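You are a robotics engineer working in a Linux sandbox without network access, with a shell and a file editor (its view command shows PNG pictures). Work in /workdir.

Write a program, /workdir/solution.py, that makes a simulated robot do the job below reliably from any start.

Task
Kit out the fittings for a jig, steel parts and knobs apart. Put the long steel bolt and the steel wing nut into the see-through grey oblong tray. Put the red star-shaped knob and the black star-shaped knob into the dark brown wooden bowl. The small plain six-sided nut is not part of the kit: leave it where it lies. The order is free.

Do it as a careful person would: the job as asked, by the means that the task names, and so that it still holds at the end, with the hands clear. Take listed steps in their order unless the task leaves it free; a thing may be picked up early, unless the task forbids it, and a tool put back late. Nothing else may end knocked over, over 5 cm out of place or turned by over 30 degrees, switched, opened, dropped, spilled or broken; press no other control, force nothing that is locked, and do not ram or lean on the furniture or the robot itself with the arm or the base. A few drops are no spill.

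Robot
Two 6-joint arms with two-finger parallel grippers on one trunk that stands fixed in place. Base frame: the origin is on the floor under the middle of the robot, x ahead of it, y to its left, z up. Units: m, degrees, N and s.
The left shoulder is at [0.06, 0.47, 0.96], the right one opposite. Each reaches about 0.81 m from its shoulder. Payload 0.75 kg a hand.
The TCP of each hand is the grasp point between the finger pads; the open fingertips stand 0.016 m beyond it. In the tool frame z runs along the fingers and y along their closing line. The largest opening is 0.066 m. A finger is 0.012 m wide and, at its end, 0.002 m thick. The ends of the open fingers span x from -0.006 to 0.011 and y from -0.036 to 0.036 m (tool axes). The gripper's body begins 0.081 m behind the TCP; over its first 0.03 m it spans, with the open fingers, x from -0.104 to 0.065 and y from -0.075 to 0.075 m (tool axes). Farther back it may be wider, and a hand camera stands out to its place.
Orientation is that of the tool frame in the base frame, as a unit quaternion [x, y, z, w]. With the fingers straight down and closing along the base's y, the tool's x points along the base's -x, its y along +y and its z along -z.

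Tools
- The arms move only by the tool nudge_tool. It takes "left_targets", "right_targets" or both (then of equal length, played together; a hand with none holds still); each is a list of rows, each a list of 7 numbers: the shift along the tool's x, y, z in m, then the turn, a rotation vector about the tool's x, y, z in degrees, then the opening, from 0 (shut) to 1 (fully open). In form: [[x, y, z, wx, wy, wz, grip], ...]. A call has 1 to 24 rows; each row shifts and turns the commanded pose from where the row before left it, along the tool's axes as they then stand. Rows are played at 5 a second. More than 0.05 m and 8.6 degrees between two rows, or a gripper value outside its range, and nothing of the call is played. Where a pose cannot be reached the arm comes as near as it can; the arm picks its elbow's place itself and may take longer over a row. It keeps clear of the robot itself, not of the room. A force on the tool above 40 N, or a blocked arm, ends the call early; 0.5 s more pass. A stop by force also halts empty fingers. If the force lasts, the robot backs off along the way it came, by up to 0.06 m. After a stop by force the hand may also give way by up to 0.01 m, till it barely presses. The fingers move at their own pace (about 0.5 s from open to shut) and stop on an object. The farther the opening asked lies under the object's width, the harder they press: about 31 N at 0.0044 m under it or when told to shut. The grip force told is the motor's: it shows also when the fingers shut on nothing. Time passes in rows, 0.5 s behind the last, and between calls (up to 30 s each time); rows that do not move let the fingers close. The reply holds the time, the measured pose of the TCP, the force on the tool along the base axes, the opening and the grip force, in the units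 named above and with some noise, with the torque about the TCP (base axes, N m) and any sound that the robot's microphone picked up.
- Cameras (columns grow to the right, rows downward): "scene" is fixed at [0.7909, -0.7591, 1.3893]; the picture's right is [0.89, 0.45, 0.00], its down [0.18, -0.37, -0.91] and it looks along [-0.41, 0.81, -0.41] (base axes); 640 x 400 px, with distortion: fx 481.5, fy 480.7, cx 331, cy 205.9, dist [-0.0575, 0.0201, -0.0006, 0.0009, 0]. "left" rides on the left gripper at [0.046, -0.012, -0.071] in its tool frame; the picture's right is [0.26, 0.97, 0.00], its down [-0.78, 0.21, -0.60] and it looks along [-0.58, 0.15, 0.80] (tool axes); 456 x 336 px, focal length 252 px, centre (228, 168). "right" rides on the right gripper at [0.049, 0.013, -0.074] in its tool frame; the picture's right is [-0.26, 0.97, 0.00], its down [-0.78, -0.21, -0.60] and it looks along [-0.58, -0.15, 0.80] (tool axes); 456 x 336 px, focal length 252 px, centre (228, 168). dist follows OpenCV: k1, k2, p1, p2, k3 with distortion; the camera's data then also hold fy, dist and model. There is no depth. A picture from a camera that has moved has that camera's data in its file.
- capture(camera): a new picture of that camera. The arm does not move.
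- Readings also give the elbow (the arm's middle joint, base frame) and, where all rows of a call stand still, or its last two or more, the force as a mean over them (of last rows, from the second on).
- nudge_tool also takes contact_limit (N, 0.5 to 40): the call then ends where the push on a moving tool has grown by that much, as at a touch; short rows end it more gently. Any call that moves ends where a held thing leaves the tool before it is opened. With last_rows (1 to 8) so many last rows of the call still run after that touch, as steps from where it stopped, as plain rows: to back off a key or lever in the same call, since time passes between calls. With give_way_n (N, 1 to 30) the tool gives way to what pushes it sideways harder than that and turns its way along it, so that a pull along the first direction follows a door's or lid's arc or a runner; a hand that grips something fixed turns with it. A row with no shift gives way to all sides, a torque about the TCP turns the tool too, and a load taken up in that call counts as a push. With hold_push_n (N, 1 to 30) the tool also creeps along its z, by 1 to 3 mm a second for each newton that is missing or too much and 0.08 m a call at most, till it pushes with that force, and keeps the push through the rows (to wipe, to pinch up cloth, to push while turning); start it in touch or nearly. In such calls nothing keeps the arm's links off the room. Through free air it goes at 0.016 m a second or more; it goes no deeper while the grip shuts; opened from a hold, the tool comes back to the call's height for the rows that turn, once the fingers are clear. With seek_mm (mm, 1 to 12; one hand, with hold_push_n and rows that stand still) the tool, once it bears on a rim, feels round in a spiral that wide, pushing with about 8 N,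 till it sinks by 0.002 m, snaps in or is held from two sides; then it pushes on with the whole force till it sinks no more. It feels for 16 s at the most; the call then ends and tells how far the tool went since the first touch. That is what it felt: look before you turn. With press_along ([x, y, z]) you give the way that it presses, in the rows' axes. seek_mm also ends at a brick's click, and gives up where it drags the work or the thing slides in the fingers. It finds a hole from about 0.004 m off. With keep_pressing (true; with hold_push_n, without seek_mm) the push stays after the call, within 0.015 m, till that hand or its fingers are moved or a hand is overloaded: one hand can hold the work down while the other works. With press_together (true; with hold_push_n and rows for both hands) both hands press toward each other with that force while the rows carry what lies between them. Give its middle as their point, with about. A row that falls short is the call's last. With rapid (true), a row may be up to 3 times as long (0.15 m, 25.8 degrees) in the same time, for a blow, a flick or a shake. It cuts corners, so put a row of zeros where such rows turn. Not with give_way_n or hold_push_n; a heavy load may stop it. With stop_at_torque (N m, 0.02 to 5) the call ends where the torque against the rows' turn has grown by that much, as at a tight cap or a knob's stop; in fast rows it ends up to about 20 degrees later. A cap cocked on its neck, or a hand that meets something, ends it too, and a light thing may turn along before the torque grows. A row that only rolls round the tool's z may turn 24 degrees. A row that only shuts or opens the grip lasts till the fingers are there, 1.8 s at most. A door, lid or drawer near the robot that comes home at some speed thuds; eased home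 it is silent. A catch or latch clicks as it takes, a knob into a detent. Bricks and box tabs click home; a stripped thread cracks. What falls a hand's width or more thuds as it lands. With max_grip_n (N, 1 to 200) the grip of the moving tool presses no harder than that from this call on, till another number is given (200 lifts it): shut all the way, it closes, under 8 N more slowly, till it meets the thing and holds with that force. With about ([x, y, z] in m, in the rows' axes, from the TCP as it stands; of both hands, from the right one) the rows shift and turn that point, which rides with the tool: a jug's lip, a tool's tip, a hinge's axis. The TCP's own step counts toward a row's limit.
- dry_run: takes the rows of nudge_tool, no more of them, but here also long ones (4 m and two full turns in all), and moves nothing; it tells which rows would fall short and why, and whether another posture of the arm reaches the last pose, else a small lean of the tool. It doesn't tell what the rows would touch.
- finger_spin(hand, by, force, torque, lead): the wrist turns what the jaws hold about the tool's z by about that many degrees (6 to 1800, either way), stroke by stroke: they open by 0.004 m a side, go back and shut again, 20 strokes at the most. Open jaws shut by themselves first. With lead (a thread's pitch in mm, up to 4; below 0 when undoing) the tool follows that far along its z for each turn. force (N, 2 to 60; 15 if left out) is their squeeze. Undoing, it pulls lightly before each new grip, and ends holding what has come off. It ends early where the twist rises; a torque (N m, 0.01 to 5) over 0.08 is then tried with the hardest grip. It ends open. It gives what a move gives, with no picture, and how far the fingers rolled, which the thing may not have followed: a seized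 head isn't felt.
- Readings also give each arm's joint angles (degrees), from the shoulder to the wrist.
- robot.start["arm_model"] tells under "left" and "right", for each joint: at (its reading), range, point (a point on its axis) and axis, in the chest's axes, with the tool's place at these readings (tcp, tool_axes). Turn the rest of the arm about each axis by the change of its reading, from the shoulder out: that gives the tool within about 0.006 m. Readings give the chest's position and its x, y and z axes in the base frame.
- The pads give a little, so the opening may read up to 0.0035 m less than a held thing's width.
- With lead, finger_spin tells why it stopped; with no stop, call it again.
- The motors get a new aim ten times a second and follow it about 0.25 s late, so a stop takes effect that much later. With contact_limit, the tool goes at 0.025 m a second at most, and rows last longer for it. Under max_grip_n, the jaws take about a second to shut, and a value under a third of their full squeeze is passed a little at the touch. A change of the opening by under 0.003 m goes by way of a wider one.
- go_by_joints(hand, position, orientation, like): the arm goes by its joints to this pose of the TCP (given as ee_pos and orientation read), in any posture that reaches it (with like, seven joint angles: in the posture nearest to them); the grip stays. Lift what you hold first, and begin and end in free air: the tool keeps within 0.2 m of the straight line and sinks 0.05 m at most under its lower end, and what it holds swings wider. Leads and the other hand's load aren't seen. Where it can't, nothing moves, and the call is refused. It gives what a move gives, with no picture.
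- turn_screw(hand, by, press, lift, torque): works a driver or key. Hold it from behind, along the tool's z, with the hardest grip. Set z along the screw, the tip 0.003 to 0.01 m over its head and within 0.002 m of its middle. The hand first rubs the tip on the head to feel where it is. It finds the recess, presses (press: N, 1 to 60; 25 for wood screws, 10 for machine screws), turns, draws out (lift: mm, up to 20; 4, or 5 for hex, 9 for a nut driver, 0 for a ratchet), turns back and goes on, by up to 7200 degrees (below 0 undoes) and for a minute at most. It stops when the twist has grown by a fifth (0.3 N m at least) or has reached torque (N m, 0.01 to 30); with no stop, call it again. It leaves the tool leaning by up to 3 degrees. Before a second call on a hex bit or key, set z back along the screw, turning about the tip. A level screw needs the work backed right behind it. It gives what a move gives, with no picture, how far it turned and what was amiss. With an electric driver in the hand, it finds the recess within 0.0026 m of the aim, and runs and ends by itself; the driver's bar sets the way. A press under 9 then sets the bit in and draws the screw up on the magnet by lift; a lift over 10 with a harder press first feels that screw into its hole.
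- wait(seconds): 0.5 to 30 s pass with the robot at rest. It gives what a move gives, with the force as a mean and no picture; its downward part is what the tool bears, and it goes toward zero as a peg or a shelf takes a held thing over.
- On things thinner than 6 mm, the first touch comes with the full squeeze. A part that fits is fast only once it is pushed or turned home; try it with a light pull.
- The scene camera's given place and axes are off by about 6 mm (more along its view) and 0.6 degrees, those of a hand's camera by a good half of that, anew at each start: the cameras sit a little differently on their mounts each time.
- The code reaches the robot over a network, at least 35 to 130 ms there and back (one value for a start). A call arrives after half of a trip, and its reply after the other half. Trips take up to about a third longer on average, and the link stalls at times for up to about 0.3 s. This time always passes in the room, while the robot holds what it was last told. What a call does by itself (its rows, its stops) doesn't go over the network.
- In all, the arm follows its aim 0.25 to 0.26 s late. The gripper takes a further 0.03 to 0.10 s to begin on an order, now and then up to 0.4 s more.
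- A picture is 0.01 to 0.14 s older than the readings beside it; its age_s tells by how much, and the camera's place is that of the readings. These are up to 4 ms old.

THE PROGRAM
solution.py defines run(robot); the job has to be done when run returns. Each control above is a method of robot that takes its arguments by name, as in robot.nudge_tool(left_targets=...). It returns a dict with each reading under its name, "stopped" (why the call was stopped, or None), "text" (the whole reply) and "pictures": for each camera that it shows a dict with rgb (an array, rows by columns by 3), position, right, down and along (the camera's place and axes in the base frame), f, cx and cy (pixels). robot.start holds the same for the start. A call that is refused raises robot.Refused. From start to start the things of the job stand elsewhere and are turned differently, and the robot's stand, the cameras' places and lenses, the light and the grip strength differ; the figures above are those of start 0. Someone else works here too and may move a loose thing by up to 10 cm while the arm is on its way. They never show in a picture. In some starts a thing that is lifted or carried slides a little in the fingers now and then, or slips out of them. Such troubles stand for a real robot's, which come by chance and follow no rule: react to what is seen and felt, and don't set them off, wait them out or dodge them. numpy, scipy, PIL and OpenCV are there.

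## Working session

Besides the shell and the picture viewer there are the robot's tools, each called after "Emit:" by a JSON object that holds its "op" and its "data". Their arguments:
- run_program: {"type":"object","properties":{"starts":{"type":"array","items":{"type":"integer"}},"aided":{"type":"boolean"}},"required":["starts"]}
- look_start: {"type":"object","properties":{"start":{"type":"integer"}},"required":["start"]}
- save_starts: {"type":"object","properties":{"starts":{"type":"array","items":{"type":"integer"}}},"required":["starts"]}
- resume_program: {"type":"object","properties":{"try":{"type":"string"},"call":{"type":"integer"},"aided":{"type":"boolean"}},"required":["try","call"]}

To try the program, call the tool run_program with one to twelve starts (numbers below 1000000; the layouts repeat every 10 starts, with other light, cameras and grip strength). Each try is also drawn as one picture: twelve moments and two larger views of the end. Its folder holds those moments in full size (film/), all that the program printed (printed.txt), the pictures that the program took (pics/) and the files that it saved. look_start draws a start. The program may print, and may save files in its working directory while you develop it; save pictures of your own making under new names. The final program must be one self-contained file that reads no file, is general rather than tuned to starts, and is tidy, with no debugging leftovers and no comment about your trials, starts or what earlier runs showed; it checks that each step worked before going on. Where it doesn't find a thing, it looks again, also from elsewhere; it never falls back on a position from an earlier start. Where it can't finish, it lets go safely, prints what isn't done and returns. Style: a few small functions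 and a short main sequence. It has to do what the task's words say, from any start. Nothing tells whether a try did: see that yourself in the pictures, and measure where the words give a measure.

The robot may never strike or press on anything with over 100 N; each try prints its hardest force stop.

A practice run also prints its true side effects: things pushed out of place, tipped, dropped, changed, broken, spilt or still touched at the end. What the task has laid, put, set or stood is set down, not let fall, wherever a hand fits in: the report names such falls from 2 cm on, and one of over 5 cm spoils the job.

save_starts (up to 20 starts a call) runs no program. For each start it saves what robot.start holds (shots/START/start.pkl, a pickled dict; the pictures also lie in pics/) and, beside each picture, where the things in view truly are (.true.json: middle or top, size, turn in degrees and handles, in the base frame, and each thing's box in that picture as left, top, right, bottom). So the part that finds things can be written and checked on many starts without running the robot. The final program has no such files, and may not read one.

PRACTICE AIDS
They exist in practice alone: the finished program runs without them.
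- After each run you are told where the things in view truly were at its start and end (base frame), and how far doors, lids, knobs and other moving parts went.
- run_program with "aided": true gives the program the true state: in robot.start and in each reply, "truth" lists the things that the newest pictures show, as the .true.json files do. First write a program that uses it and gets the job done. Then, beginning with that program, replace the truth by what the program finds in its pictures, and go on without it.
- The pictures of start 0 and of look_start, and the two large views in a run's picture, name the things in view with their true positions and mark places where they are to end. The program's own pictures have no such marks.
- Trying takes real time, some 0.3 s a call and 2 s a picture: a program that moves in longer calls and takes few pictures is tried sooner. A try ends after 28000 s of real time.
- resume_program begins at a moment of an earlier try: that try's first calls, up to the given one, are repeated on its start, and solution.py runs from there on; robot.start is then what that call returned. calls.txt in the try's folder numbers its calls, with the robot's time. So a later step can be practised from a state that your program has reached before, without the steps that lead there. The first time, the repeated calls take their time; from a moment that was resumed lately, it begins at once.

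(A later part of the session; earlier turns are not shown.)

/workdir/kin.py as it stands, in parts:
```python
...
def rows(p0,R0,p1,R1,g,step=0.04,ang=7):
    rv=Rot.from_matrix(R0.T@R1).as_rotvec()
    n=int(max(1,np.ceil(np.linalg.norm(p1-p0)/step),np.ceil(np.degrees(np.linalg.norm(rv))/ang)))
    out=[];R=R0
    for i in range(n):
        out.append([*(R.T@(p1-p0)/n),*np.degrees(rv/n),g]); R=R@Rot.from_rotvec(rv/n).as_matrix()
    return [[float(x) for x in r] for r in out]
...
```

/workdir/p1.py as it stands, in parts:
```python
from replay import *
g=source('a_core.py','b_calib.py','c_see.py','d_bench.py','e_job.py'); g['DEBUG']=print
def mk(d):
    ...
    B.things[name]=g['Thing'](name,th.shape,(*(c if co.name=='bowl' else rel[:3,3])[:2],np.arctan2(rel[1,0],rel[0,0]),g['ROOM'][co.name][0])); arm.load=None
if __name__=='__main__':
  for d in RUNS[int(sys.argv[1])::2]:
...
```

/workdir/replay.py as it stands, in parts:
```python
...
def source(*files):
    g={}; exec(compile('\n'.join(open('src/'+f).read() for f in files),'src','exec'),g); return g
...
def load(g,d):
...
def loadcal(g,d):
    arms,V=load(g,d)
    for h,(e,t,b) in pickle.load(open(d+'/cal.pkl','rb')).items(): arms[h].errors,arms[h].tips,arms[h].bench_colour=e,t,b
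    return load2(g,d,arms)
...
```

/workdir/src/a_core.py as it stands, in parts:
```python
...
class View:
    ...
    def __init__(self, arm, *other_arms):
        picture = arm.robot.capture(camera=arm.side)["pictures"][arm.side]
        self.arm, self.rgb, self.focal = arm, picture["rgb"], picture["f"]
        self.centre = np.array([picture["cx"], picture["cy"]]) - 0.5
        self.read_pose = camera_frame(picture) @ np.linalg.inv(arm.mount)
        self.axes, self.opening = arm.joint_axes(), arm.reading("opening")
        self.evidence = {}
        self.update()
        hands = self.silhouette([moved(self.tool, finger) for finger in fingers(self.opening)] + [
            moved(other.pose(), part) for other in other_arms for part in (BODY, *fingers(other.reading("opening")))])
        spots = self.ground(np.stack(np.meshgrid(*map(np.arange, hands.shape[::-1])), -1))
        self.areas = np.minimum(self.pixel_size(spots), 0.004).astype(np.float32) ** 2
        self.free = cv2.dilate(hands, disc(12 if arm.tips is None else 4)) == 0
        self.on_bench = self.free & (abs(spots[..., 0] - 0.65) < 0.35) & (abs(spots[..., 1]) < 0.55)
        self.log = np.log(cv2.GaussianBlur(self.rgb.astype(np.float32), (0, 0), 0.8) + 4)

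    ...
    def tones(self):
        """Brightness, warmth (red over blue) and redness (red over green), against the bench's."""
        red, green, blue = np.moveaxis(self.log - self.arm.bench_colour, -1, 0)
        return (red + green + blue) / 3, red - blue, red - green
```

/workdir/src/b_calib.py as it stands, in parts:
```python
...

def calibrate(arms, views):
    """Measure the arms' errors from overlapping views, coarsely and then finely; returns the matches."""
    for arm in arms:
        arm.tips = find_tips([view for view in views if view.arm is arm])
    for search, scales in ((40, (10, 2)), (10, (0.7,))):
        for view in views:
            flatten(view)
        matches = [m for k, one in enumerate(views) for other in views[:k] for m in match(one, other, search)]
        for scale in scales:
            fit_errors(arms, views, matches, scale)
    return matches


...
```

Emit:
{"op": "run_program", "data": {"starts": [22,25,26,27]}}

```text
start 22: the program ran to its end; ended at 310 s after 203 calls; force stops 0; side effects: none; picture: runs/008_start22/film.png
truly, at the start (base frame, m): bolt middle [0.69, -0.302, 0.939], turned -125.0 degrees; clear parts tray middle [0.507, -0.135, 0.947], turned 134.0 degrees; wing nut middle [0.762, -0.178, 0.94], turned 154.0 degrees; star knob middle [0.557, 0.244, 0.95], turned -26.0 degrees; turned walnut bowl middle [0.695, 0.103, 0.957], turned -14.0 degrees; star knob middle [0.792, 0.255, 0.95], turned 40.0 degrees
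truly, at the end (base frame, m): bolt middle [0.493, -0.145, 0.942], turned -144.0 degrees; clear parts tray middle [0.506, -0.135, 0.947], turned 134.0 degrees; star knob middle [0.694, 0.108, 0.956], turned -47.0 degrees; turned walnut bowl middle [0.695, 0.103, 0.957], turned -14.0 degrees; star knob middle [0.674, 0.093, 0.97], turned 23.0 degrees
truly, parts that move: end chest top drawer slides from 0 (shut) to 420 (open) mm: 0 at the start, 0 to 0 on the way, 0 at the end; end chest second drawer slides from 0 (shut) to 420 (open) mm: 0 at the start, 0 to 0 on the way, 0 at the end
8  0.2 -5.4] turn 0.5 D 0.583 F [14.4, 10.5, 10.7] open 0.066 
[179 272s]  confirm bolt 0 [-0.  0.  0.] 0.56/1.0
[179 272s]   follow tray [1.3 0.6 0.  0. ] 0.97/0.8
[180 275s]    go left err [ 0.2 -2.9 -3.9] turn 0.8 D 0.585 F [-12.7, 16.2, -17.7] open 0.0654 
[181 276s]    go left err [ 1.1 -0.3 -2. ] turn 0.5 D 0.585 F [-10.4, 13.0, -16.4] open 0.0654 
[182 277s]    go right err [ 0.8 -0.1 -3.4] turn 0.4 D 0.573 F [23.9, 19.2, 12.0] open 0.066 
[183 277s]  confirm wing nut 0 [-0.  0.  0.] 0.59/1.0
[183 277s]   follow tray [-1.3  0.   0.7  0. ] 0.97/0.4
[184 280s]    go right err [-0.3  1.7 -1.1] turn 1.4 D 0.552 F [16.6, 17.3, 13.5] open 0.066 
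[185 281s]    go right err [-1.  -0.7  2.4] turn 0.5 D 0.552 F [7.1, 9.6, 1.6] open 0.066 
[186 284s]    go left err [ 0.  12.  15.7] turn 2.5 D 0.563 F [-18.3, 10.9, -6.0] open 0.0654 
[187 285s]    go left err [-0.7  0.4 -0.5] turn 0.3 D 0.563 F [-15.8, 10.4, -4.5] open 0.0654 
[188 285s]  confirm red knob 0 [ 7. 18.  0.] 0.77/0.3
[188 285s]   follow bowl [-1.8 -0.5  0.   0. ] 0.83/1.0
red knob: it is not seen in the bowl
[189 288s]    go right err [ 1.2 -0.8  1.7] turn 0.3 D 0.540 F [15.8, 17.6, 10.9] open 0.066 
[190 289s]    go left err [ 1.6 -3.8  0.6] turn 0.7 D 0.554 F [20.1, -11.9, 5.7] open 0.0654 
[191 290s]    go left err [-1.  -1.7 -0.8] turn 0.5 D 0.554 F [19.1, -13.3, 5.6] open 0.0654 
[192 290s]   cand red knob 0 [0.719 0.102 0.    0.   ] 0.75/0.7
[193 293s]    go right err [-2.1 -2.1 -1.9] turn 0.5 D 0.566 F [-16.3, -16.2, -14.9] open 0.066 
[194 295s]    go left err [2.3 0.8 0.8] turn 0.4 D 0.580 F [-22.1, 11.3, -5.8] open 0.0654 
[195 295s]  confirm red knob 0 [-13.   4.  10.] 0.84/0.6
[195 295s]   follow bowl [1.8 0.  0.  0. ] 0.81/0.9
[196 298s]    go right err [ 0.3 -0.3  4.8] turn 0.7 D 0.543 F [15.2, 17.1, 13.9] open 0.066 
[197 299s]    go right err [ 0.7 -0.1  2. ] turn 0.3 D 0.543 F [3.3, 2.7, 8.4] open 0.066 
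[198 300s]    go left err [ 1.9 -2.2 -1.2] turn 0.5 D 0.578 F [24.1, -13.9, 4.0] open 0.0654 
[199 300s]  confirm black knob 0 [-5.  0.  0.] 0.83/0.9
[199 300s]   follow bowl [-1.4  0.   0.   0. ] 0.82/1.0
[200 304s]    go right err [-5.5 -0.2 13.3] turn 1.3 D 0.486 F [10.4, 9.0, 8.5] open 0.066 
[201 305s]    go right err [ 1.7  0.3 -2.5] turn 0.5 D 0.486 F [1.1, 2.3, 8.6] open 0.066 
[202 309s]    go left err [-2.6  2.5 -2.1] turn 3.7 D 0.494 F [9.7, -7.8, 7.2] open 0.0654 
[203 310s]    go left err [ 2.7 -0.4 -3.6] turn 0.9 D 0.494 F [-9.0, 7.3, -10.8] open 0.0654 
Not done: []

start 25: the program ran to its end; ended at 1041 s after 360 calls; force stops 1, the hardest at 41 N; side effects: clear tray was pushed out of place; picture: runs/008_start25/film.png
truly, at the start (base frame, m): bolt middle [0.474, -0.334, 0.939], turned -48.0 degrees; clear parts tray middle [0.519, -0.082, 0.948], turned 93.0 degrees; wing nut middle [0.544, -0.295, 0.94], turned 58.0 degrees; star knob middle [0.553, 0.294, 0.95], turned -166.0 degrees; turned walnut bowl middle [0.488, 0.073, 0.957], turned -99.0 degrees; star knob middle [0.631, 0.296, 0.95], turned 116.0 degrees
truly, at the end (base frame, m): bolt middle [0.465, -0.34, 0.942], turned -47.0 degrees; clear parts tray middle [0.481, -0.274, 0.948], turned 151.0 degrees; star knob middle [0.49, 0.072, 0.956], turned -174.0 degrees; turned walnut bowl middle [0.481, 0.075, 0.957], turned -99.0 degrees; star knob middle [0.458, 0.088, 0.963], turned 112.0 degrees
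truly, parts that move: end chest top drawer slides from 0 (shut) to 420 (open) mm: 0 at the start, 0 to 0 on the way, 0 at the end; end chest second drawer slides from 0 (shut) to 420 (open) mm: 0 at the start, 0 to 0 on the way, 0 at the end
3 F [-8.5, -13.7, -17.1] open 0.0652 
[337 1007s]    go right err [-1.5 -0.9  4.1] turn 0.4 D 0.553 F [-0.1, 0.8, -10.4] open 0.0652 
[338 1009s]    go left err [-5.1  4.9 19. ] turn 4.7 D 0.584 F [-19.9, 17.7, -15.0] open 0.0658 
[339 1010s]    go left err [0.7 0.1 0.6] turn 0.1 D 0.584 F [-20.1, 20.5, -15.8] open 0.0658 
[340 1010s]  confirm black knob 0 [-2. 21. -4.] 0.27/0.3
[340 1010s]   follow bowl [-0.5  0.   0.   0. ] 0.87/1.0
black knob: it is not seen in the bowl
[341 1013s]    go right err [ 1.5 -0.5  5. ] turn 0.9 D 0.535 F [8.2, 14.7, 14.7] open 0.0652 
[342 1014s]    go right err [ 2.5  0.1 -5.3] turn 1.0 D 0.535 F [2.0, 1.6, 7.2] open 0.0652 
[343 1016s]    go left err [ 2.1 -0.9 -3.7] turn 1.1 D 0.582 F [5.1, -4.8, -5.2] open 0.0658 
[344 1017s]    go left err [-0.1 -1.2  3.7] turn 0.8 D 0.582 F [15.8, -17.7, 10.8] open 0.0658 
[345 1017s]   cand black knob 1 [0.466 0.091 2.043 0.   ] 0.31/0.9
[345 1017s]   cand black knob 1 [ 0.381 -0.101  1.293  0.   ] 0.52/0.1
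[346 1020s]    go right err [ 1.6  0.3 -5.1] turn 0.7 D 0.535 F [4.4, 5.1, 0.8] open 0.0652 
[347 1021s]    go right err [-0.6 -0.1  1.6] turn 0.4 D 0.535 F [1.1, -0.3, -8.3] open 0.0652 
[348 1023s]    go left err [-3.9  4.6 13. ] turn 0.8 D 0.580 F [-14.9, 22.8, -17.1] open 0.0658 
[349 1024s]    go left err [ 0.7 -2.7  0.5] turn 0.5 D 0.580 F [4.1, -4.4, 10.1] open 0.0658 
[350 1025s]    go left err [ 1.4 -1.6 -7.1] turn 0.7 D 0.580 F [14.5, -22.3, 13.0] open 0.0658 
[351 1025s]   cand black knob 0 [0.479 0.078 0.    0.   ] 0.53/2.0
[351 1025s]   cand black knob 1 [ 0.381 -0.101  1.293  0.   ] 0.52/0.1
[352 1028s]    go right err [-0.3  0.4  1.2] turn 0.1 D 0.545 F [-10.4, -11.8, -16.9] open 0.0652 
[353 1030s]    go left err [-3.4  4.6 15.9] turn 4.2 D 0.584 F [-17.2, 15.2, -10.2] open 0.0658 
[354 1031s]    go left err [ 2.   0.9 -0.8] turn 0.5 D 0.584 F [-21.8, 21.7, -15.1] open 0.0658 
[355 1031s]  confirm black knob 0 [-9. -2. 10.] 0.61/1.0
[355 1031s]   follow bowl [0. 0. 0. 0.] 0.87/0.9
[356 1035s]    go right err [-1.8 -5.   3.5] turn 1.5 D 0.491 F [9.4, 7.2, 8.1] open 0.0652 
[357 1036s]    go right err [ 2.3 -0.3 -2.8] turn 1.1 D 0.491 F [-10.4, -7.9, -13.3] open 0.0652 
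[358 1039s]    go left err [ 1.6 -1.3 14.2] turn 1.4 D 0.485 F [10.8, -10.2, 9.9] open 0.0658 
[359 1040s]    go left err [1.7 1.6 0.9] turn 0.6 D 0.485 F [13.1, -8.7, 11.6] open 0.0658 
[360 1041s]    go left err [-0.1 -0.8  0.5] turn 0.3 D 0.485 F [4.8, -2.1, 5.5] open 0.0658 
Not done: ['wing nut']

start 26: the program ran to its end; ended at 619 s after 407 calls; force stops 0; side effects: none; picture: runs/008_start26/film.png
truly, at the start (base frame, m): bolt middle [0.369, -0.3, 0.939], turned -121.0 degrees; clear parts tray middle [0.404, -0.151, 0.948], turned -58.0 degrees; wing nut middle [0.566, -0.245, 0.94], turned -49.0 degrees; star knob middle [0.375, 0.218, 0.95], turned -40.0 degrees; turned walnut bowl middle [0.379, 0.03, 0.957], turned -180.0 degrees; star knob middle [0.479, 0.15, 0.95], turned 14.0 degrees; nut middle [0.559, -0.05, 0.934], turned -180.0 degrees; spare bar lamp middle [0.527, 0.717, 0.941], turned -172.0 degrees
truly, at the end (base frame, m): bolt middle [0.372, -0.171, 0.942], turned -138.0 degrees; clear parts tray middle [0.404, -0.151, 0.948], turned -58.0 degrees; wing nut middle [0.566, -0.245, 0.94], turned -49.0 degrees; star knob middle [0.38, 0.027, 0.956], turned -58.0 degrees; turned walnut bowl middle [0.373, 0.034, 0.957], turned -179.0 degrees; star knob middle [0.349, 0.04, 0.969], turned -16.0 degrees; nut middle [0.559, -0.05, 0.934], turned -180.0 degrees
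truly, parts that move: end chest top drawer slides from 0 (shut) to 420 (open) mm: 0 at the start, 0 to 0 on the way, 0 at the end
ow wing nut [0. 0. 0. 0.] 0.00/0.0
wing nut: it is not where it was
[382 580s]    go left err [ 2.7  0.7 -5.5] turn 1.2 D 0.565 F [-13.6, 19.1, -12.8] open 0.0661 
[383 582s]    go left err [ 1.2 -1.3 -1.6] turn 0.4 D 0.565 F [15.1, -23.7, 14.5] open 0.0661 
[384 584s]    go right err [ 2.6  1.9 -2. ] turn 1.8 D 0.582 F [-3.7, -1.6, -10.9] open 0.0658 
[385 585s]    go right err [ 0.2 -2.   1.8] turn 0.4 D 0.582 F [-5.2, -2.2, -11.2] open 0.0658 
[386 585s]   cand wing nut 0 [ 0.57  -0.243  2.293  0.   ] 0.75/1.0
[386 585s]  grasp wing nut right margin 3 tilt 20 heading -41 yaw 131 open 0.066 D 0.564
[387 590s]    go left err [-5.2 -1.1  4.2] turn 1.0 D 0.546 F [9.0, -17.9, 13.4] open 0.0661 
[388 590s]    go left err [-0.5 -0.3 -1.5] turn 0.4 D 0.546 F [0.1, -3.4, 8.5] open 0.0661 
[390 594s]    go right err [-7.6 -2.6 26.9] turn 2.0 D 0.584 F [-22.3, -16.4, -12.2] open 0.0658 
[391 596s]    go right err [ 1.3  0.3 -0.3] turn 0.6 D 0.584 F [5.9, 3.4, 9.1] open 0.0658 
[392 596s]    go right err [-1.8 -1.3 -3.2] turn 0.5 D 0.589 F [-27.6, -18.7, -12.6] open 0.0658 
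[393 596s]   follow tray [ 0.  -1.3 -0.4  0. ] 0.74/1.0
[394 596s]   follow wing nut [0. 0. 0. 0.] 0.00/0.0
wing nut: it is not where it was
[395 601s]    go right err [-5.6  6.  10.9] turn 2.5 D 0.502 F [1.4, -0.8, -10.7] open 0.0658 
[396 602s]    go right err [ 2.   3.2 -2. ] turn 0.8 D 0.502 F [-1.1, 0.9, 4.3] open 0.0658 
[397 603s]    go right err [ 1.5  1.  -3. ] turn 0.3 D 0.502 F [5.0, 11.9, 15.1] open 0.0658 
[398 605s]    go left err [ 0.2  0.6 -2.8] turn 0.5 D 0.572 F [-15.7, 21.8, -13.2] open 0.0661 
[399 605s]  confirm red knob 0 [-2.  5.  0.] 0.59/1.0
[399 605s]   follow bowl [0.9 0.  0.  0. ] 0.84/0.8
[400 608s]    go right err [ 0.2 -0.5 -1.7] turn 0.7 D 0.498 F [5.9, 9.8, 7.6] open 0.0658 
[401 609s]    go right err [-0.3 -0.6 -1.1] turn 0.4 D 0.498 F [4.1, 8.6, 8.9] open 0.0658 
[402 610s]    go left err [-0.1 -0.3  0.9] turn 0.3 D 0.575 F [-13.3, 23.2, -14.4] open 0.0661 
[403 610s]  confirm black knob 0 [1. 0. 0.] 0.84/1.0
[403 610s]   follow bowl [-0.5  0.   0.   0. ] 0.87/1.0
[404 615s]    go right err [  6.5   7.  -10.7] turn 2.3 D 0.490 F [-4.5, -2.4, -2.5] open 0.0658 
[405 616s]    go right err [-2.2 -1.6  1.4] turn 0.1 D 0.490 F [12.7, 7.9, 10.3] open 0.0658 
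[406 618s]    go left err [ 1.4 -3.   7.6] turn 0.3 D 0.486 F [11.8, -11.0, 9.5] open 0.0661 
[407 619s]    go left err [ 0.2 -0.4 -0.5] turn 0.2 D 0.486 F [11.9, -10.1, 12.6] open 0.0661 
Not done: ['wing nut']

start 27: the program ran to its end; ended at 282 s after 181 calls; force stops 0; side effects: none; picture: runs/008_start27/film.png
truly, at the start (base frame, m): bolt middle [0.455, -0.292, 0.939], turned 153.0 degrees; clear parts tray middle [0.448, -0.049, 0.947], turned 170.0 degrees; wing nut middle [0.6, -0.167, 0.94], turned 7.0 degrees; star knob middle [0.512, 0.36, 0.95], turned -39.0 degrees; turned walnut bowl middle [0.506, 0.142, 0.957], turned 94.0 degrees; star knob middle [0.745, 0.245, 0.95], turned -25.0 degrees; end chest top drawer middle [0.514, -0.38, 0.785], slid to 0.0 (shut 0.0, open 0.42)
truly, at the end (base frame, m): bolt middle [0.444, -0.083, 0.942], turned -136.0 degrees; clear parts tray middle [0.448, -0.049, 0.947], turned 170.0 degrees; wing nut middle [0.451, -0.029, 0.943], turned 68.0 degrees; star knob middle [0.515, 0.134, 0.956], turned -57.0 degrees; turned walnut bowl middle [0.506, 0.142, 0.957], turned 94.0 degrees; star knob middle [0.495, 0.118, 0.97], turned -60.0 degrees; end chest top drawer middle [0.514, -0.38, 0.785], slid to 0.0 (shut 0.0, open 0.42)
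truly, parts that move: end chest top drawer slides from 0 (shut) to 420 (open) mm: 0 at the start, 0 to 0 on the way, 0 at the end; end chest second drawer slides from 0 (shut) to 420 (open) mm: 0 at the start, 0 to 0 on the way, 0 at the end; end chest third drawer slides from 0 (shut) to 420 (open) mm: 0 at the start, 0 to 0 on the way, 0 at the end
left err [-3.2 -3.9  0.1] turn 2.4 D 0.577 F [-21.1, 19.1, -13.9] open 0.0656 
[157 247s]    go left err [-0.8 -1.   0.4] turn 0.5 D 0.577 F [-21.8, 19.1, -14.1] open 0.0656 
[158 247s]  confirm black knob 0 [ 5.  5. 10.] 0.84/1.0
[158 247s]   follow bowl [0.9 3.2 0.  0. ] 0.89/0.9
[159 251s]    go left err [-4.7 -2.8 -3.2] turn 0.8 D 0.534 F [2.1, -4.5, -3.0] open 0.0656 
[160 252s]    go left err [ 0.5 -1.7  2.1] turn 1.0 D 0.534 F [3.8, -9.8, 6.0] open 0.0656 
[161 254s]    go right err [ 3.7  5.2 -3.7] turn 1.0 D 0.561 F [-17.0, -17.4, -11.4] open 0.0659 
[162 255s]    go right err [1.1 1.5 0.4] turn 0.3 D 0.561 F [17.5, 18.4, 9.0] open 0.0659 
[163 255s]  confirm bolt 0 [3. 3. 0.] 0.58/1.0
[163 255s]   follow tray [0. 0. 0. 0.] 0.97/0.8
[164 258s]    go left err [-1.1 -1.5  1. ] turn 0.6 D 0.511 F [6.6, -12.9, 15.2] open 0.0656 
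[165 259s]    go left err [ 2.3 -2.2 -2.3] turn 0.4 D 0.511 F [-7.7, 9.2, -16.0] open 0.0656 
[166 260s]    go right err [0.2 1.8 0.4] turn 0.3 D 0.571 F [-14.7, -19.7, -11.5] open 0.0659 
[167 260s]  confirm wing nut 0 [0. 0. 0.] 0.62/1.0
[167 260s]   follow tray [ 0.   0.6 -0.4  0. ] 0.97/0.7
[168 264s]    go right err [1.1 1.3 0.5] turn 0.7 D 0.542 F [10.0, 14.5, 14.2] open 0.0659 
[169 265s]    go right err [-2.6 -0.9 -0.2] turn 0.5 D 0.542 F [9.8, 16.5, 12.3] open 0.0659 
[170 268s]    go left err [ 3.9 -3.8 -1.3] turn 0.9 D 0.579 F [-23.1, 18.6, -15.6] open 0.0656 
[171 268s]    go left err [ 1.   0.1 -1.4] turn 0.6 D 0.579 F [25.1, -18.9, 13.2] open 0.0656 
[172 268s]  confirm red knob 0 [ 7. 13.  0.] 0.59/0.6
[172 268s]   follow bowl [0.5 0.5 0.  0. ] 0.88/0.8
[173 271s]    go right err [-2.2 -0.2 -0.8] turn 0.6 D 0.577 F [-11.3, -15.8, -18.3] open 0.0659 
[174 272s]    go right err [ 0.9  1.  -1.1] turn 0.3 D 0.577 F [8.8, 13.7, 15.7] open 0.0659 
[175 273s]    go left err [ 0.3 -1.2  1.7] turn 0.2 D 0.582 F [-23.6, 20.0, -15.2] open 0.0656 
[176 273s]  confirm black knob 0 [-1. -1.  0.] 0.84/1.0
[176 273s]   follow bowl [ 0.  -0.5  0.   0. ] 0.89/0.8
[177 277s]    go right err [-1.  -4.9  8.3] turn 0.4 D 0.488 F [10.4, 8.8, 8.7] open 0.0659 
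[178 278s]    go right err [ 1.7  2.1 -0.3] turn 0.3 D 0.488 F [1.6, -0.2, 6.9] open 0.0659 
[179 280s]    go left err [ 1.6 -2.3 10.4] turn 1.0 D 0.487 F [11.7, -10.2, 10.1] open 0.0656 
[180 281s]    go left err [1.5 1.  0.8] turn 0.6 D 0.487 F [11.3, -9.3, 12.4] open 0.0656 
[181 282s]    go left err [1.3 1.  0.3] turn 0.2 D 0.487 F [11.7, -7.3, 7.8] open 0.0656 
Not done: []
```

```bash
cd /workdir && sed -n '17,135p' runs/008_start25/printed.txt | cut -c1-170
```

```text
[30 46s] extent 0.326 -0.584 0.518
[30 46s]   cand tray 0 [ 0.52  -0.087  0.049  0.   ] 0.75/3.0
[30 46s]   cand bowl 0 [0.494 0.069 0.    0.   ] 0.88/3.0
[30 46s]   cand red knob 0 [0.562 0.29  0.    0.   ] 0.79/2.5
[30 46s]   cand black knob 0 [0.639 0.289 0.    0.   ] 0.78/3.0
[30 46s]   cand nut 0 [ 0.659 -0.006  0.     0.   ] 0.77/3.0
[30 46s]   cand bolt 0 [ 0.475 -0.334  5.473  0.   ] 0.61/2.5
[30 46s]   cand wing nut 0 [ 0.548 -0.299  1.048  0.   ] 0.76/0.6
[30 46s]   cand wing nut 0 [ 0.314 -0.158  2.443  0.   ] 0.64/0.2
[30 46s]   cand wing nut 0 [ 0.548 -0.299  1.048  0.   ] 0.76/0.6
[30 46s]   cand wing nut 0 [ 0.314 -0.158  2.443  0.   ] 0.64/0.2
[30 46s]  grasp bolt right margin 3 tilt 18 heading -42 yaw 314 open 0.066 D 0.449
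[31 78s]    go left err [-1.1  5.6 -2.3] turn 1.7 D 0.554 F [-9.4, 15.0, -13.0] open 0.0662 
[32 79s]    go left err [-1.1 -0.5  0.5] turn 0.5 D 0.554 F [-11.0, 13.8, -17.3] open 0.0662 
[34 82s]    go right err [ 5.2  7.1 -6. ] turn 1.8 D 0.482 F [-15.3, -8.2, -6.9] open 0.0658 
[35 83s]    go right err [-1.6 -1.7  1.3] turn 0.3 D 0.482 F [15.8, 9.7, 4.8] open 0.0658 
[36 83s]   follow tray [-33.5   0.    0.    0. ] 0.48/1.0
[36 83s]   cand tray 0 [ 0.489 -0.086  0.038  0.   ] 0.47/1.0
bolt: the tray is not where it was
[36 83s]  grasp bolt right margin 3 tilt 12 heading -42 yaw 314 open 0.066 D 0.459
[37 86s]    go left err [ 1.4 -1.6  5. ] turn 0.5 D 0.542 F [12.1, -15.2, 16.3] open 0.0662 
[39 88s]    go right err [ 0.3 -0.5 -2.3] turn 0.4 D 0.495 F [-15.7, -6.9, -7.6] open 0.0658 
[40 88s]   follow tray [-7.7  0.   0.   0. ] 0.42/1.0
[41 88s]   follow bolt [ 3.1 -2.7 -1.4  0. ] 0.67/1.0
[42 91s]    go right err [ 2.1  0.4 -1.2] turn 0.4 D 0.475 F [3.1, 2.7, 7.0] open 0.0658 
[43 91s]   follow bolt [0.4 0.9 0.  0. ] 0.67/1.0
[44 94s]    go right err [-0.5  0.9 -0.4] turn 0.5 D 0.466 F [3.8, 3.0, 5.8] open 0.0658 
[45 94s]   follow bolt [ 0.4 -0.9  0.   0. ] 0.67/1.0
[46 96s]    go right err [ 1.5 -1.   1.2] turn 0.2 D 0.461 F [3.4, 2.5, 6.8] open 0.0658 
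[47 98s]    go right err [ 1.4 -1.1  0.9] turn 0.1 D 0.461 F [0.2, -0.3, 2.3] open 0.0658 
[48 99s]    go right err [-0.7 -0.5 -1.9] turn 0.3 D 0.461 F [14.1, 5.7, 6.6] open 0.0657 
[49 100s]    go right err [-0.9 -0.6 -1.9] turn 0.3 D 0.461 F [3.6, 0.8, -2.7] open 0.0659 
[50 101s]    go right err [-2.1  0.3 -0.4] turn 0.5 D 0.461 F [-10.2, -3.0, -5.1] open 0.0659 
[51 102s]    go right err [-0.6  0.9  0.8] turn 0.3 D 0.461 F [-11.1, -4.1, -3.2] open 0.0659 
[52 102s]   follow bolt [ 0.4 -0.4  0.   0. ] 0.68/1.0
[53 105s]  gripped bolt 0.0086 19.7 at [ 2.1 -0.2 12. ]
[54 106s]    go left err [-1.5  0.   0.2] turn 0.3 D 0.539 F [11.6, -15.4, 13.5] open 0.0662 
[54 106s]  release cost 5.5 tilt 12 load [-0.036 -0.001  0.01 ] bottom 0.002 D 0.534 back 0.000 wide -0.003
[55 109s]    go right err [-0.7 -0.1  0.7] turn 0.6 D 0.495 F [-1.7, -0.9, -10.3] open 0.0086 
[56 113s]    go right err [5.3 3.7 0.6] turn 3.0 D 0.561 F [-18.1, -19.9, -9.9] open 0.0086 
[57 114s]    go right err [ 0.4  0.5 -0.9] turn 0.5 D 0.555 F [19.4, 19.8, 5.1] open 0.0086 
[58 114s]   follow tray [10.3  1.9  0.   0. ] 0.38/0.9
[59 116s]    go left err [-0.6 -2.6 -1.3] turn 0.3 D 0.542 F [-9.7, 13.7, -17.0] open 0.0662 
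[59 116s]  release cost 5.3 tilt 12 load [-0.018 -0.001  0.01 ] bottom 0.002 D 0.557 back 0.000 wide 0.003
[60 119s]    go right err [-1.7 -0.9  3.1] turn 0.9 D 0.578 F [-20.9, -20.8, -9.9] open 0.0086 
[61 120s]    go right err [ 2.5 -1.4 -0.9] turn 0.4 D 0.578 F [-21.1, -21.1, -10.3] open 0.0086 
[62 120s]   follow tray [-10.3  -2.6   0.7   0. ] 0.31/0.9
[62 120s]   cand tray 0 [ 0.479 -0.087  3.193  0.   ] 0.33/0.9
[63 121s]    go left err [ 1.6 -1.5 -3.4] turn 1.0 D 0.585 F [-14.5, 20.6, -20.3] open 0.0662 
[64 122s]    go left err [1.8 1.9 0.1] turn 0.4 D 0.585 F [16.7, -23.1, 20.8] open 0.0662 
[65 122s]   cand tray 0 [ 0.489 -0.087 -0.019  0.   ] 0.36/0.9
[66 126s]    go left err [-1.8  5.8  3.6] turn 2.3 D 0.560 F [-1.0, 24.9, -13.5] open 0.0662 
[67 127s]    go left err [-0.3 -0.8 -0.8] turn 0.4 D 0.560 F [3.4, -24.7, 10.3] open 0.0662 
[68 127s]   cand tray 0 [ 0.489 -0.086 -0.012  0.   ] 0.46/1.9
[69 130s]    go left err [-0.4  1.7  8.9] turn 4.2 D 0.540 F [-1.2, -0.9, -10.4] open 0.0662 
[70 131s]    go left err [-2.   5.   9.5] turn 1.2 D 0.540 F [-7.7, 15.5, -17.2] open 0.0662 
[71 132s]    go left err [ 0.  -1.  -0.7] turn 0.1 D 0.540 F [2.0, 0.5, 7.0] open 0.0662 
[71 132s]  release cost 5.5 tilt 12 load [-0.036  0.     0.01 ] bottom 0.002 D 0.540 back 0.000 wide -0.003
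[72 135s]    go right err [ 1.8  2.9 -2.7] turn 0.3 D 0.561 F [21.4, 21.4, 6.5] open 0.0086 
[73 135s]   follow tray [1.3 2.6 0.  0. ] 0.33/0.9
[73 135s]   cand tray 0 [ 0.491 -0.081  0.     0.   ] 0.35/0.9
[74 137s]    go left err [ 1.3 -0.7 -0.8] turn 1.1 D 0.584 F [-14.6, 20.3, -20.1] open 0.0662 
[75 138s]    go left err [ 2.6 -0.4 -0.6] turn 0.3 D 0.584 F [-3.6, 8.2, -4.8] open 0.0662 
[76 138s]   cand tray 0 [ 0.489 -0.086 -0.026  0.   ] 0.34/0.9
[77 141s]    go left err [-1.2  4.1  6.3] turn 2.7 D 0.560 F [-0.6, 24.8, -14.4] open 0.0662 
[78 142s]    go left err [-1.5 -0.9 -1.8] turn 0.5 D 0.560 F [2.9, -27.0, 11.1] open 0.0662 
[79 142s]   cand tray 0 [ 0.489 -0.085  3.093  0.   ] 0.45/1.8
[80 145s]    go left err [0.8 1.3 6.7] turn 4.5 D 0.539 F [-1.2, -1.0, -10.0] open 0.0662 
[81 146s]    go left err [-2.1  5.9  7.3] turn 1.5 D 0.539 F [-7.2, 12.7, -15.9] open 0.0662 
[82 147s]    go left err [-2.  -0.7 -1.1] turn 0.2 D 0.539 F [-7.4, 13.3, -15.2] open 0.0662 
[82 147s]  release cost 5.5 tilt 12 load [-0.018  0.001  0.01 ] bottom 0.002 D 0.553 back 0.000 wide -0.003
[83 150s]    go right err [-2.2 -1.3  0.7] turn 0.3 D 0.573 F [-21.2, -19.3, -10.3] open 0.0086 
[84 150s]   follow tray [32.2 -1.3  6.4  0. ] 0.73/0.9
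[84 150s]   cand tray 0 [ 0.492 -0.086  0.025  0.   ] 0.37/1.0
[85 152s]    go left err [-2.  -1.5 -0.6] turn 0.6 D 0.583 F [-14.7, 19.7, -20.1] open 0.0662 
[86 152s]    go left err [2.  0.2 0.8] turn 0.3 D 0.583 F [1.6, -3.2, 8.3] open 0.0662 
[87 152s]   cand tray 0 [ 0.492 -0.087 -0.001  0.   ] 0.36/0.9
[88 156s]    go left err [0.2 5.4 3.2] turn 2.7 D 0.559 F [-1.4, 23.8, -14.8] open 0.0662 
[89 157s]    go left err [ 0.2 -0.3 -0.3] turn 0.1 D 0.559 F [3.1, -27.6, 11.5] open 0.0662 
[90 157s]   cand tray 0 [ 0.489 -0.086 -0.012  0.   ] 0.44/1.9
[91 160s]    go left err [1.3 3.8 8.4] turn 4.1 D 0.540 F [-0.4, -0.8, -10.3] open 0.0662 
[92 161s]    go left err [-3.2  7.  11.4] turn 1.8 D 0.540 F [-8.2, 15.1, -16.6] open 0.0662 
[93 162s]    go left err [ 0.1 -1.3 -0.5] turn 0.2 D 0.540 F [-6.8, 12.6, -15.2] open 0.0662 
[93 162s]  release cost 5.5 tilt 12 load [-0.036  0.     0.01 ] bottom 0.002 D 0.540 back 0.000 wide -0.003
[94 165s]    go right err [ 1.7  2.1 -0.7] turn 0.2 D 0.561 F [21.6, 21.3, 6.5] open 0.0086 
[95 165s]   follow tray [2.6 2.6 0.7 0. ] 0.36/0.9
[96 166s]    go right err [ 1.2  1.5 10.2] turn 1.4 D 0.546 F [17.6, 17.0, 8.6] open 0.0086 
[97 168s]    go right err [-1.  -1.4  5.5] turn 0.3 D 0.546 F [-4.5, -5.0, 4.7] open 0.0086 
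[98 169s]    go right err [ 0.4 -0.7  3.6] turn 0.4 D 0.546 F [-5.8, -5.5, 9.3] open 0.0085 
[99 170s]    go right err [ 2.7  0.7 17.8] turn 1.9 D 0.540 F [3.5, 1.6, 22.9] open 0.0086 
[100 172s]    go right err [ 3.2  1.1 16.5] turn 2.1 D 0.540 F [8.4, 5.4, 35.8] open 0.0087 
[101 173s]    go right err [ 4.2  2.  15.7] turn 2.5 D 0.540 F [3.0, 2.2, 3.8] open 0.0088 stopped in row 3 (right hand): the force on the tool passed its limit at 41 N (
[102 173s]   follow tray [-1.9 11.6 -2.9  0. ] 0.28/0.8
[103 175s]    go right err [ 1.1  0.3 10. ] turn 1.0 D 0.561 F [-19.1, -17.7, -9.2] open 0.0088 
[104 176s]    go right err [ 1.6  0.6 -0.8] turn 0.5 D 0.561 F [3.8, 3.4, 5.2] open 0.0088 
bolt: the tray does not stay put
[105 180s]    go right err [-0.8 -1.   4.5] turn 2.0 D 0.475 F [16.7, 7.9, 2.8] open 0.0087 
[106 182s]    go right err [6.8 2.7 9.9] turn 2.0 D 0.462 F [2.4, 3.7, 17.9] open 0.0087 
[107 183s]    go right err [1.9 0.3 0.5] turn 0.4 D 0.462 F [9.3, 4.8, 15.1] open 0.0087 
[109 187s]    go right err [  2.7   1.  -10.3] turn 1.9 D 0.500 F [-2.8, -0.9, -9.1] open 0.0264 
[110 188s]    go right err [ 1.9 -0.6 -0. ] turn 0.1 D 0.500 F [18.7, 8.0, 6.6] open 0.0264 
[112 193s]    go right err [-11.6  -1.5   7. ] turn 2.7 D 0.551 F [-9.8, -11.8, -17.0] open 0.0652 
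[113 194s]    go right err [ 1.3  1.1 -0.6] turn 0.5 D 0.551 F [0.8, 3.4, 9.4] open 0.0652 
[114 194s]   cand tray 0 [ 0.482 -0.279  1.06   0.   ] 0.98/0.5
[114 194s]   cand tray 0 [ 0.371 -0.146  1.571  0.   ] 0.58/0.2
[115 198s]    go left err [ 4.1  5.9 -0.2] turn 1.9 D 0.540 F [-6.8, 18.2, -8.1] open 0.0662 
[116 199s]    go left err [ 0.1 -0.8  0.3] turn 0.5 D 0.540 F [-5.0, 13.1, -5.1] open 0.0662 
[117 201s]    go right err [ -1.   -0.2 -10.2] turn 1.7 D 0.563 F [-19.3, -5.8, -14.9] open 0.0652 
[118 202s]    go right err [-0.5 -1.   3.9] turn 0.3 D 0.563 F [2.6, 1.9, -5.2] open 0.0652 
[119 202s]   cand wing nut 0 [ 0.546 -0.299  0.975  0.   ] 0.51/1.0
[119 202s]   cand wing nut 0 [ 0.392 -0.152  1.845  0.   ] 0.68/0.1
[120 206s]    go right err [-0.8 -1.9 -0.7] turn 2.0 D 0.564 F [-14.3, -2.8, -8.4] open 0.0652 
[121 207s]    go right err [-0.4 -1.3  0.2] turn 0.3 D 0.564 F [19.6, 5.8, 13.5] open 0.0652 
[122 207s]   cand wing nut 0 [ 0.392 -0.152  1.845  0.   ] 0.68/0.1
[122 207s]   cand bolt 0 [ 0.36  -0.301  4.849  0.   ] 0.48/0.1
[122 207s]   cand wing nut 0 [ 0.336 -0.279  2.893  0.   ] 0.35/0.0
[123 214s]    go right err [ 0.8  0.4 -1.4] turn 2.2 D 0.573 F [-18.4, -8.5, -12.9] open 0.0652 
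[124 215s]    go right err [0.4 0.1 0.4] turn 0.5 D 0.573 F [-19.2, -9.1, -16.3] open 0.0652 
[125 215s]   cand wing nut 0 [ 0.373 -0.486  1.344  0.   ] 0.37/1.0
```

```bash
cd /workdir && grep -v "    go " runs/008_start26/printed.txt | cut -c1-170 | head -50
```

```text
[30 44s] extent 0.339 -0.538 0.539
[30 44s]   cand tray 0 [ 0.405 -0.15   0.556  0.   ] 0.83/2.7
[30 44s]   cand bowl 0 [0.382 0.035 0.    0.   ] 0.80/2.5
[30 44s]   cand red knob 0 [0.375 0.22  0.    0.   ] 0.84/2.8
[30 44s]   cand black knob 0 [0.48  0.151 0.    0.   ] 0.78/3.0
[30 44s]   cand nut 0 [ 0.562 -0.048  0.     0.   ] 0.80/3.0
[30 44s]   cand wing nut 0 [ 0.57  -0.244  2.244  0.   ] 0.73/1.0
[30 44s]   cand bolt 0 [ 0.376 -0.295  4.189  0.   ] 0.68/3.0
[30 44s]   cand nut 0 [ 0.329 -0.051  0.     0.   ] 0.47/1.2
[30 44s]   cand wing nut 0 [0.303 0.053 1.446 0.   ] 0.31/2.0
[30 44s]  grasp bolt right margin 3 tilt 10 heading 59 yaw 240 open 0.066 D 0.385
[36 79s]   follow tray [0.  0.  1.4 0. ] 0.73/1.0
[37 79s]   follow bolt [ 0.9 -1.3  0.   0. ] 0.79/1.0
[39 82s]   follow bolt [-0.4  0.   1.4  0. ] 0.76/1.0
[41 85s]   follow bolt [-0.9 -0.   0.7  0. ] 0.68/1.0
[43 87s]   follow bolt [0.  0.  0.7 0. ] 0.68/1.0
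[44 90s]  gripped bolt 0.0083 27.1 at [ 3.4  0.5 11. ]
[44 90s]  release cost 4.9 tilt 12 load [-0.03 -0.02  0.01] bottom 0.002 D 0.442 back 0.000 wide 0.002
[48 97s]   follow tray [ 0.   0.  -1.4  0. ] 0.71/1.0
[51 100s]   follow tray [ 0.  -1.3  0.7  0. ] 0.63/0.8
[59 110s]  confirm bolt 0 [1. 1. 2.] 0.61/1.0
[59 110s]   follow tray [-0.6  1.3 -0.4  0. ] 0.86/1.0
[59 110s]  grasp wing nut right margin 3 tilt 20 heading -41 yaw 129 open 0.066 D 0.565
[64 119s]   follow tray [0.  0.6 0.  0. ] 0.74/1.0
[65 119s]   follow wing nut [0. 0. 0. 0.] 0.00/0.0
wing nut: it is not where it was
[71 127s]   cand wing nut 0 [ 0.57  -0.243  2.243  0.   ] 0.75/1.0
[71 127s]  grasp wing nut right margin 3 tilt 20 heading -41 yaw 129 open 0.066 D 0.565
[77 138s]   follow tray [0.6 0.  0.  0. ] 0.74/1.0
[78 138s]   follow wing nut [0. 0. 0. 0.] 0.00/0.0
wing nut: it is not where it was
[84 146s]   cand wing nut 0 [ 0.569 -0.243  2.294  0.   ] 0.76/1.0
[84 146s]  grasp wing nut right margin 3 tilt 20 heading -41 yaw 131 open 0.066 D 0.564
[90 155s]   follow tray [ 0.  -0.6  1.1  0. ] 0.74/1.0
[91 155s]   follow wing nut [0. 0. 0. 0.] 0.00/0.0
wing nut: it is not where it was
[97 164s]   cand wing nut 0 [ 0.57  -0.243  2.269  0.   ] 0.76/1.0
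[97 164s]  grasp wing nut right margin 3 tilt 20 heading -41 yaw 130 open 0.066 D 0.565
[103 173s]   follow tray [-0.6  0.  -0.4  0. ] 0.74/1.0
[104 173s]   follow wing nut [0. 0. 0. 0.] 0.00/0.0
wing nut: it is not where it was
[108 180s]   cand wing nut 0 [ 0.57  -0.243  2.268  0.   ] 0.76/1.0
[108 180s]  grasp wing nut right margin 3 tilt 20 heading -41 yaw 130 open 0.066 D 0.565
[114 190s]   follow tray [0.  0.  0.4 0. ] 0.74/1.0
[115 190s]   follow wing nut [0. 0. 0. 0.] 0.00/0.0
wing nut: it is not where it was
[120 197s]   cand wing nut 0 [ 0.569 -0.243  2.293  0.   ] 0.75/1.0
[120 197s]  grasp wing nut right margin 3 tilt 20 heading -41 yaw 131 open 0.066 D 0.564
[126 207s]   follow tray [0.6 0.  0.  0. ] 0.74/1.0
[127 207s]   follow wing nut [0. 0. 0. 0.] 0.00/0.0
```

View /workdir/runs/008_start25/film.png

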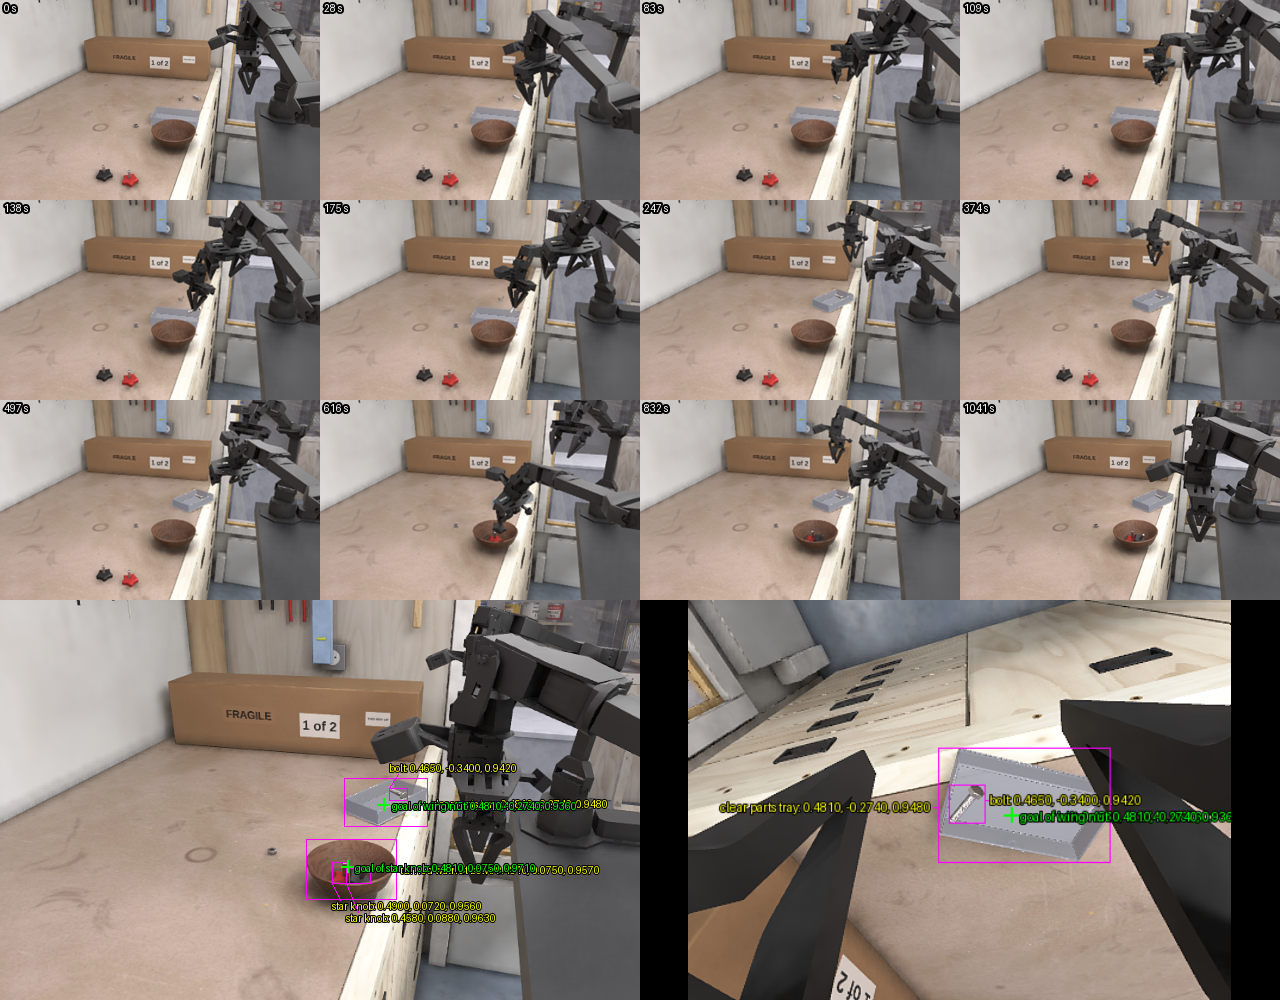

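```bash
cd /workdir && cat > e1.py <<'E'
# evidence montage:  e1.py DIR out call:look[:x,y,turn] ...
from replay import *
import cv2,os
g=source('a_core.py','b_calib.py','c_see.py'); g['DEBUG']=print
def cal(d):
    if not os.path.exists(d+'/cal.pkl'):
        arms,V=load(g,d); S=V[:14]
        for a in arms.values(): a.bench_colour=np.median(np.vstack([v.log[v.on_bench] for v in S if v.arm is a]),0)
        g['calibrate'](list(arms.values()),S)
        pickle.dump({h:(a.errors,a.tips,a.bench_colour) for h,a in arms.items()},open(d+'/cal.pkl','wb'))
    return loadcal(g,d)
if __name__=='__main__':
    arms,V=cal(sys.argv[1]); rows=[]
    print({h:np.exp(a.bench_colour) for h,a in arms.items()})
    for spec in sys.argv[3:]:
        c,look=spec.split(':'); v=next(v for v in V if v.call==int(c)); am,te=g['evidence'](v,look); l,w,r=v.tones()
        gr=lambda x:np.dstack([np.clip(x,0,255).astype('u1')]*3)
        e=gr(am*255); e[te==0]=(0,0,120)
        rows.append(np.hstack([cv2.putText(v.rgb[...,::-1].copy(),spec,(5,18),0,.6,(0,0,255),2),gr(128+w*400),e[...,::-1]]))
    cv2.imwrite(f'v/{sys.argv[2]}.png',np.vstack(rows))
E
python3 e1.py runs/008_start25 a 36:grey 65:grey 84:grey; python3 e1.py runs/008_start26 b 65:steel 71:steel 36:grey
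```

```text
{'right': array([159.67, 143.33, 132.06], dtype=float32), 'left': array([184.97, 161.93, 149.3 ], dtype=float32)}
{'right': array([212.76, 188.97, 175.13], dtype=float32), 'left': array([224.24, 196.31, 182.23], dtype=float32)}
```

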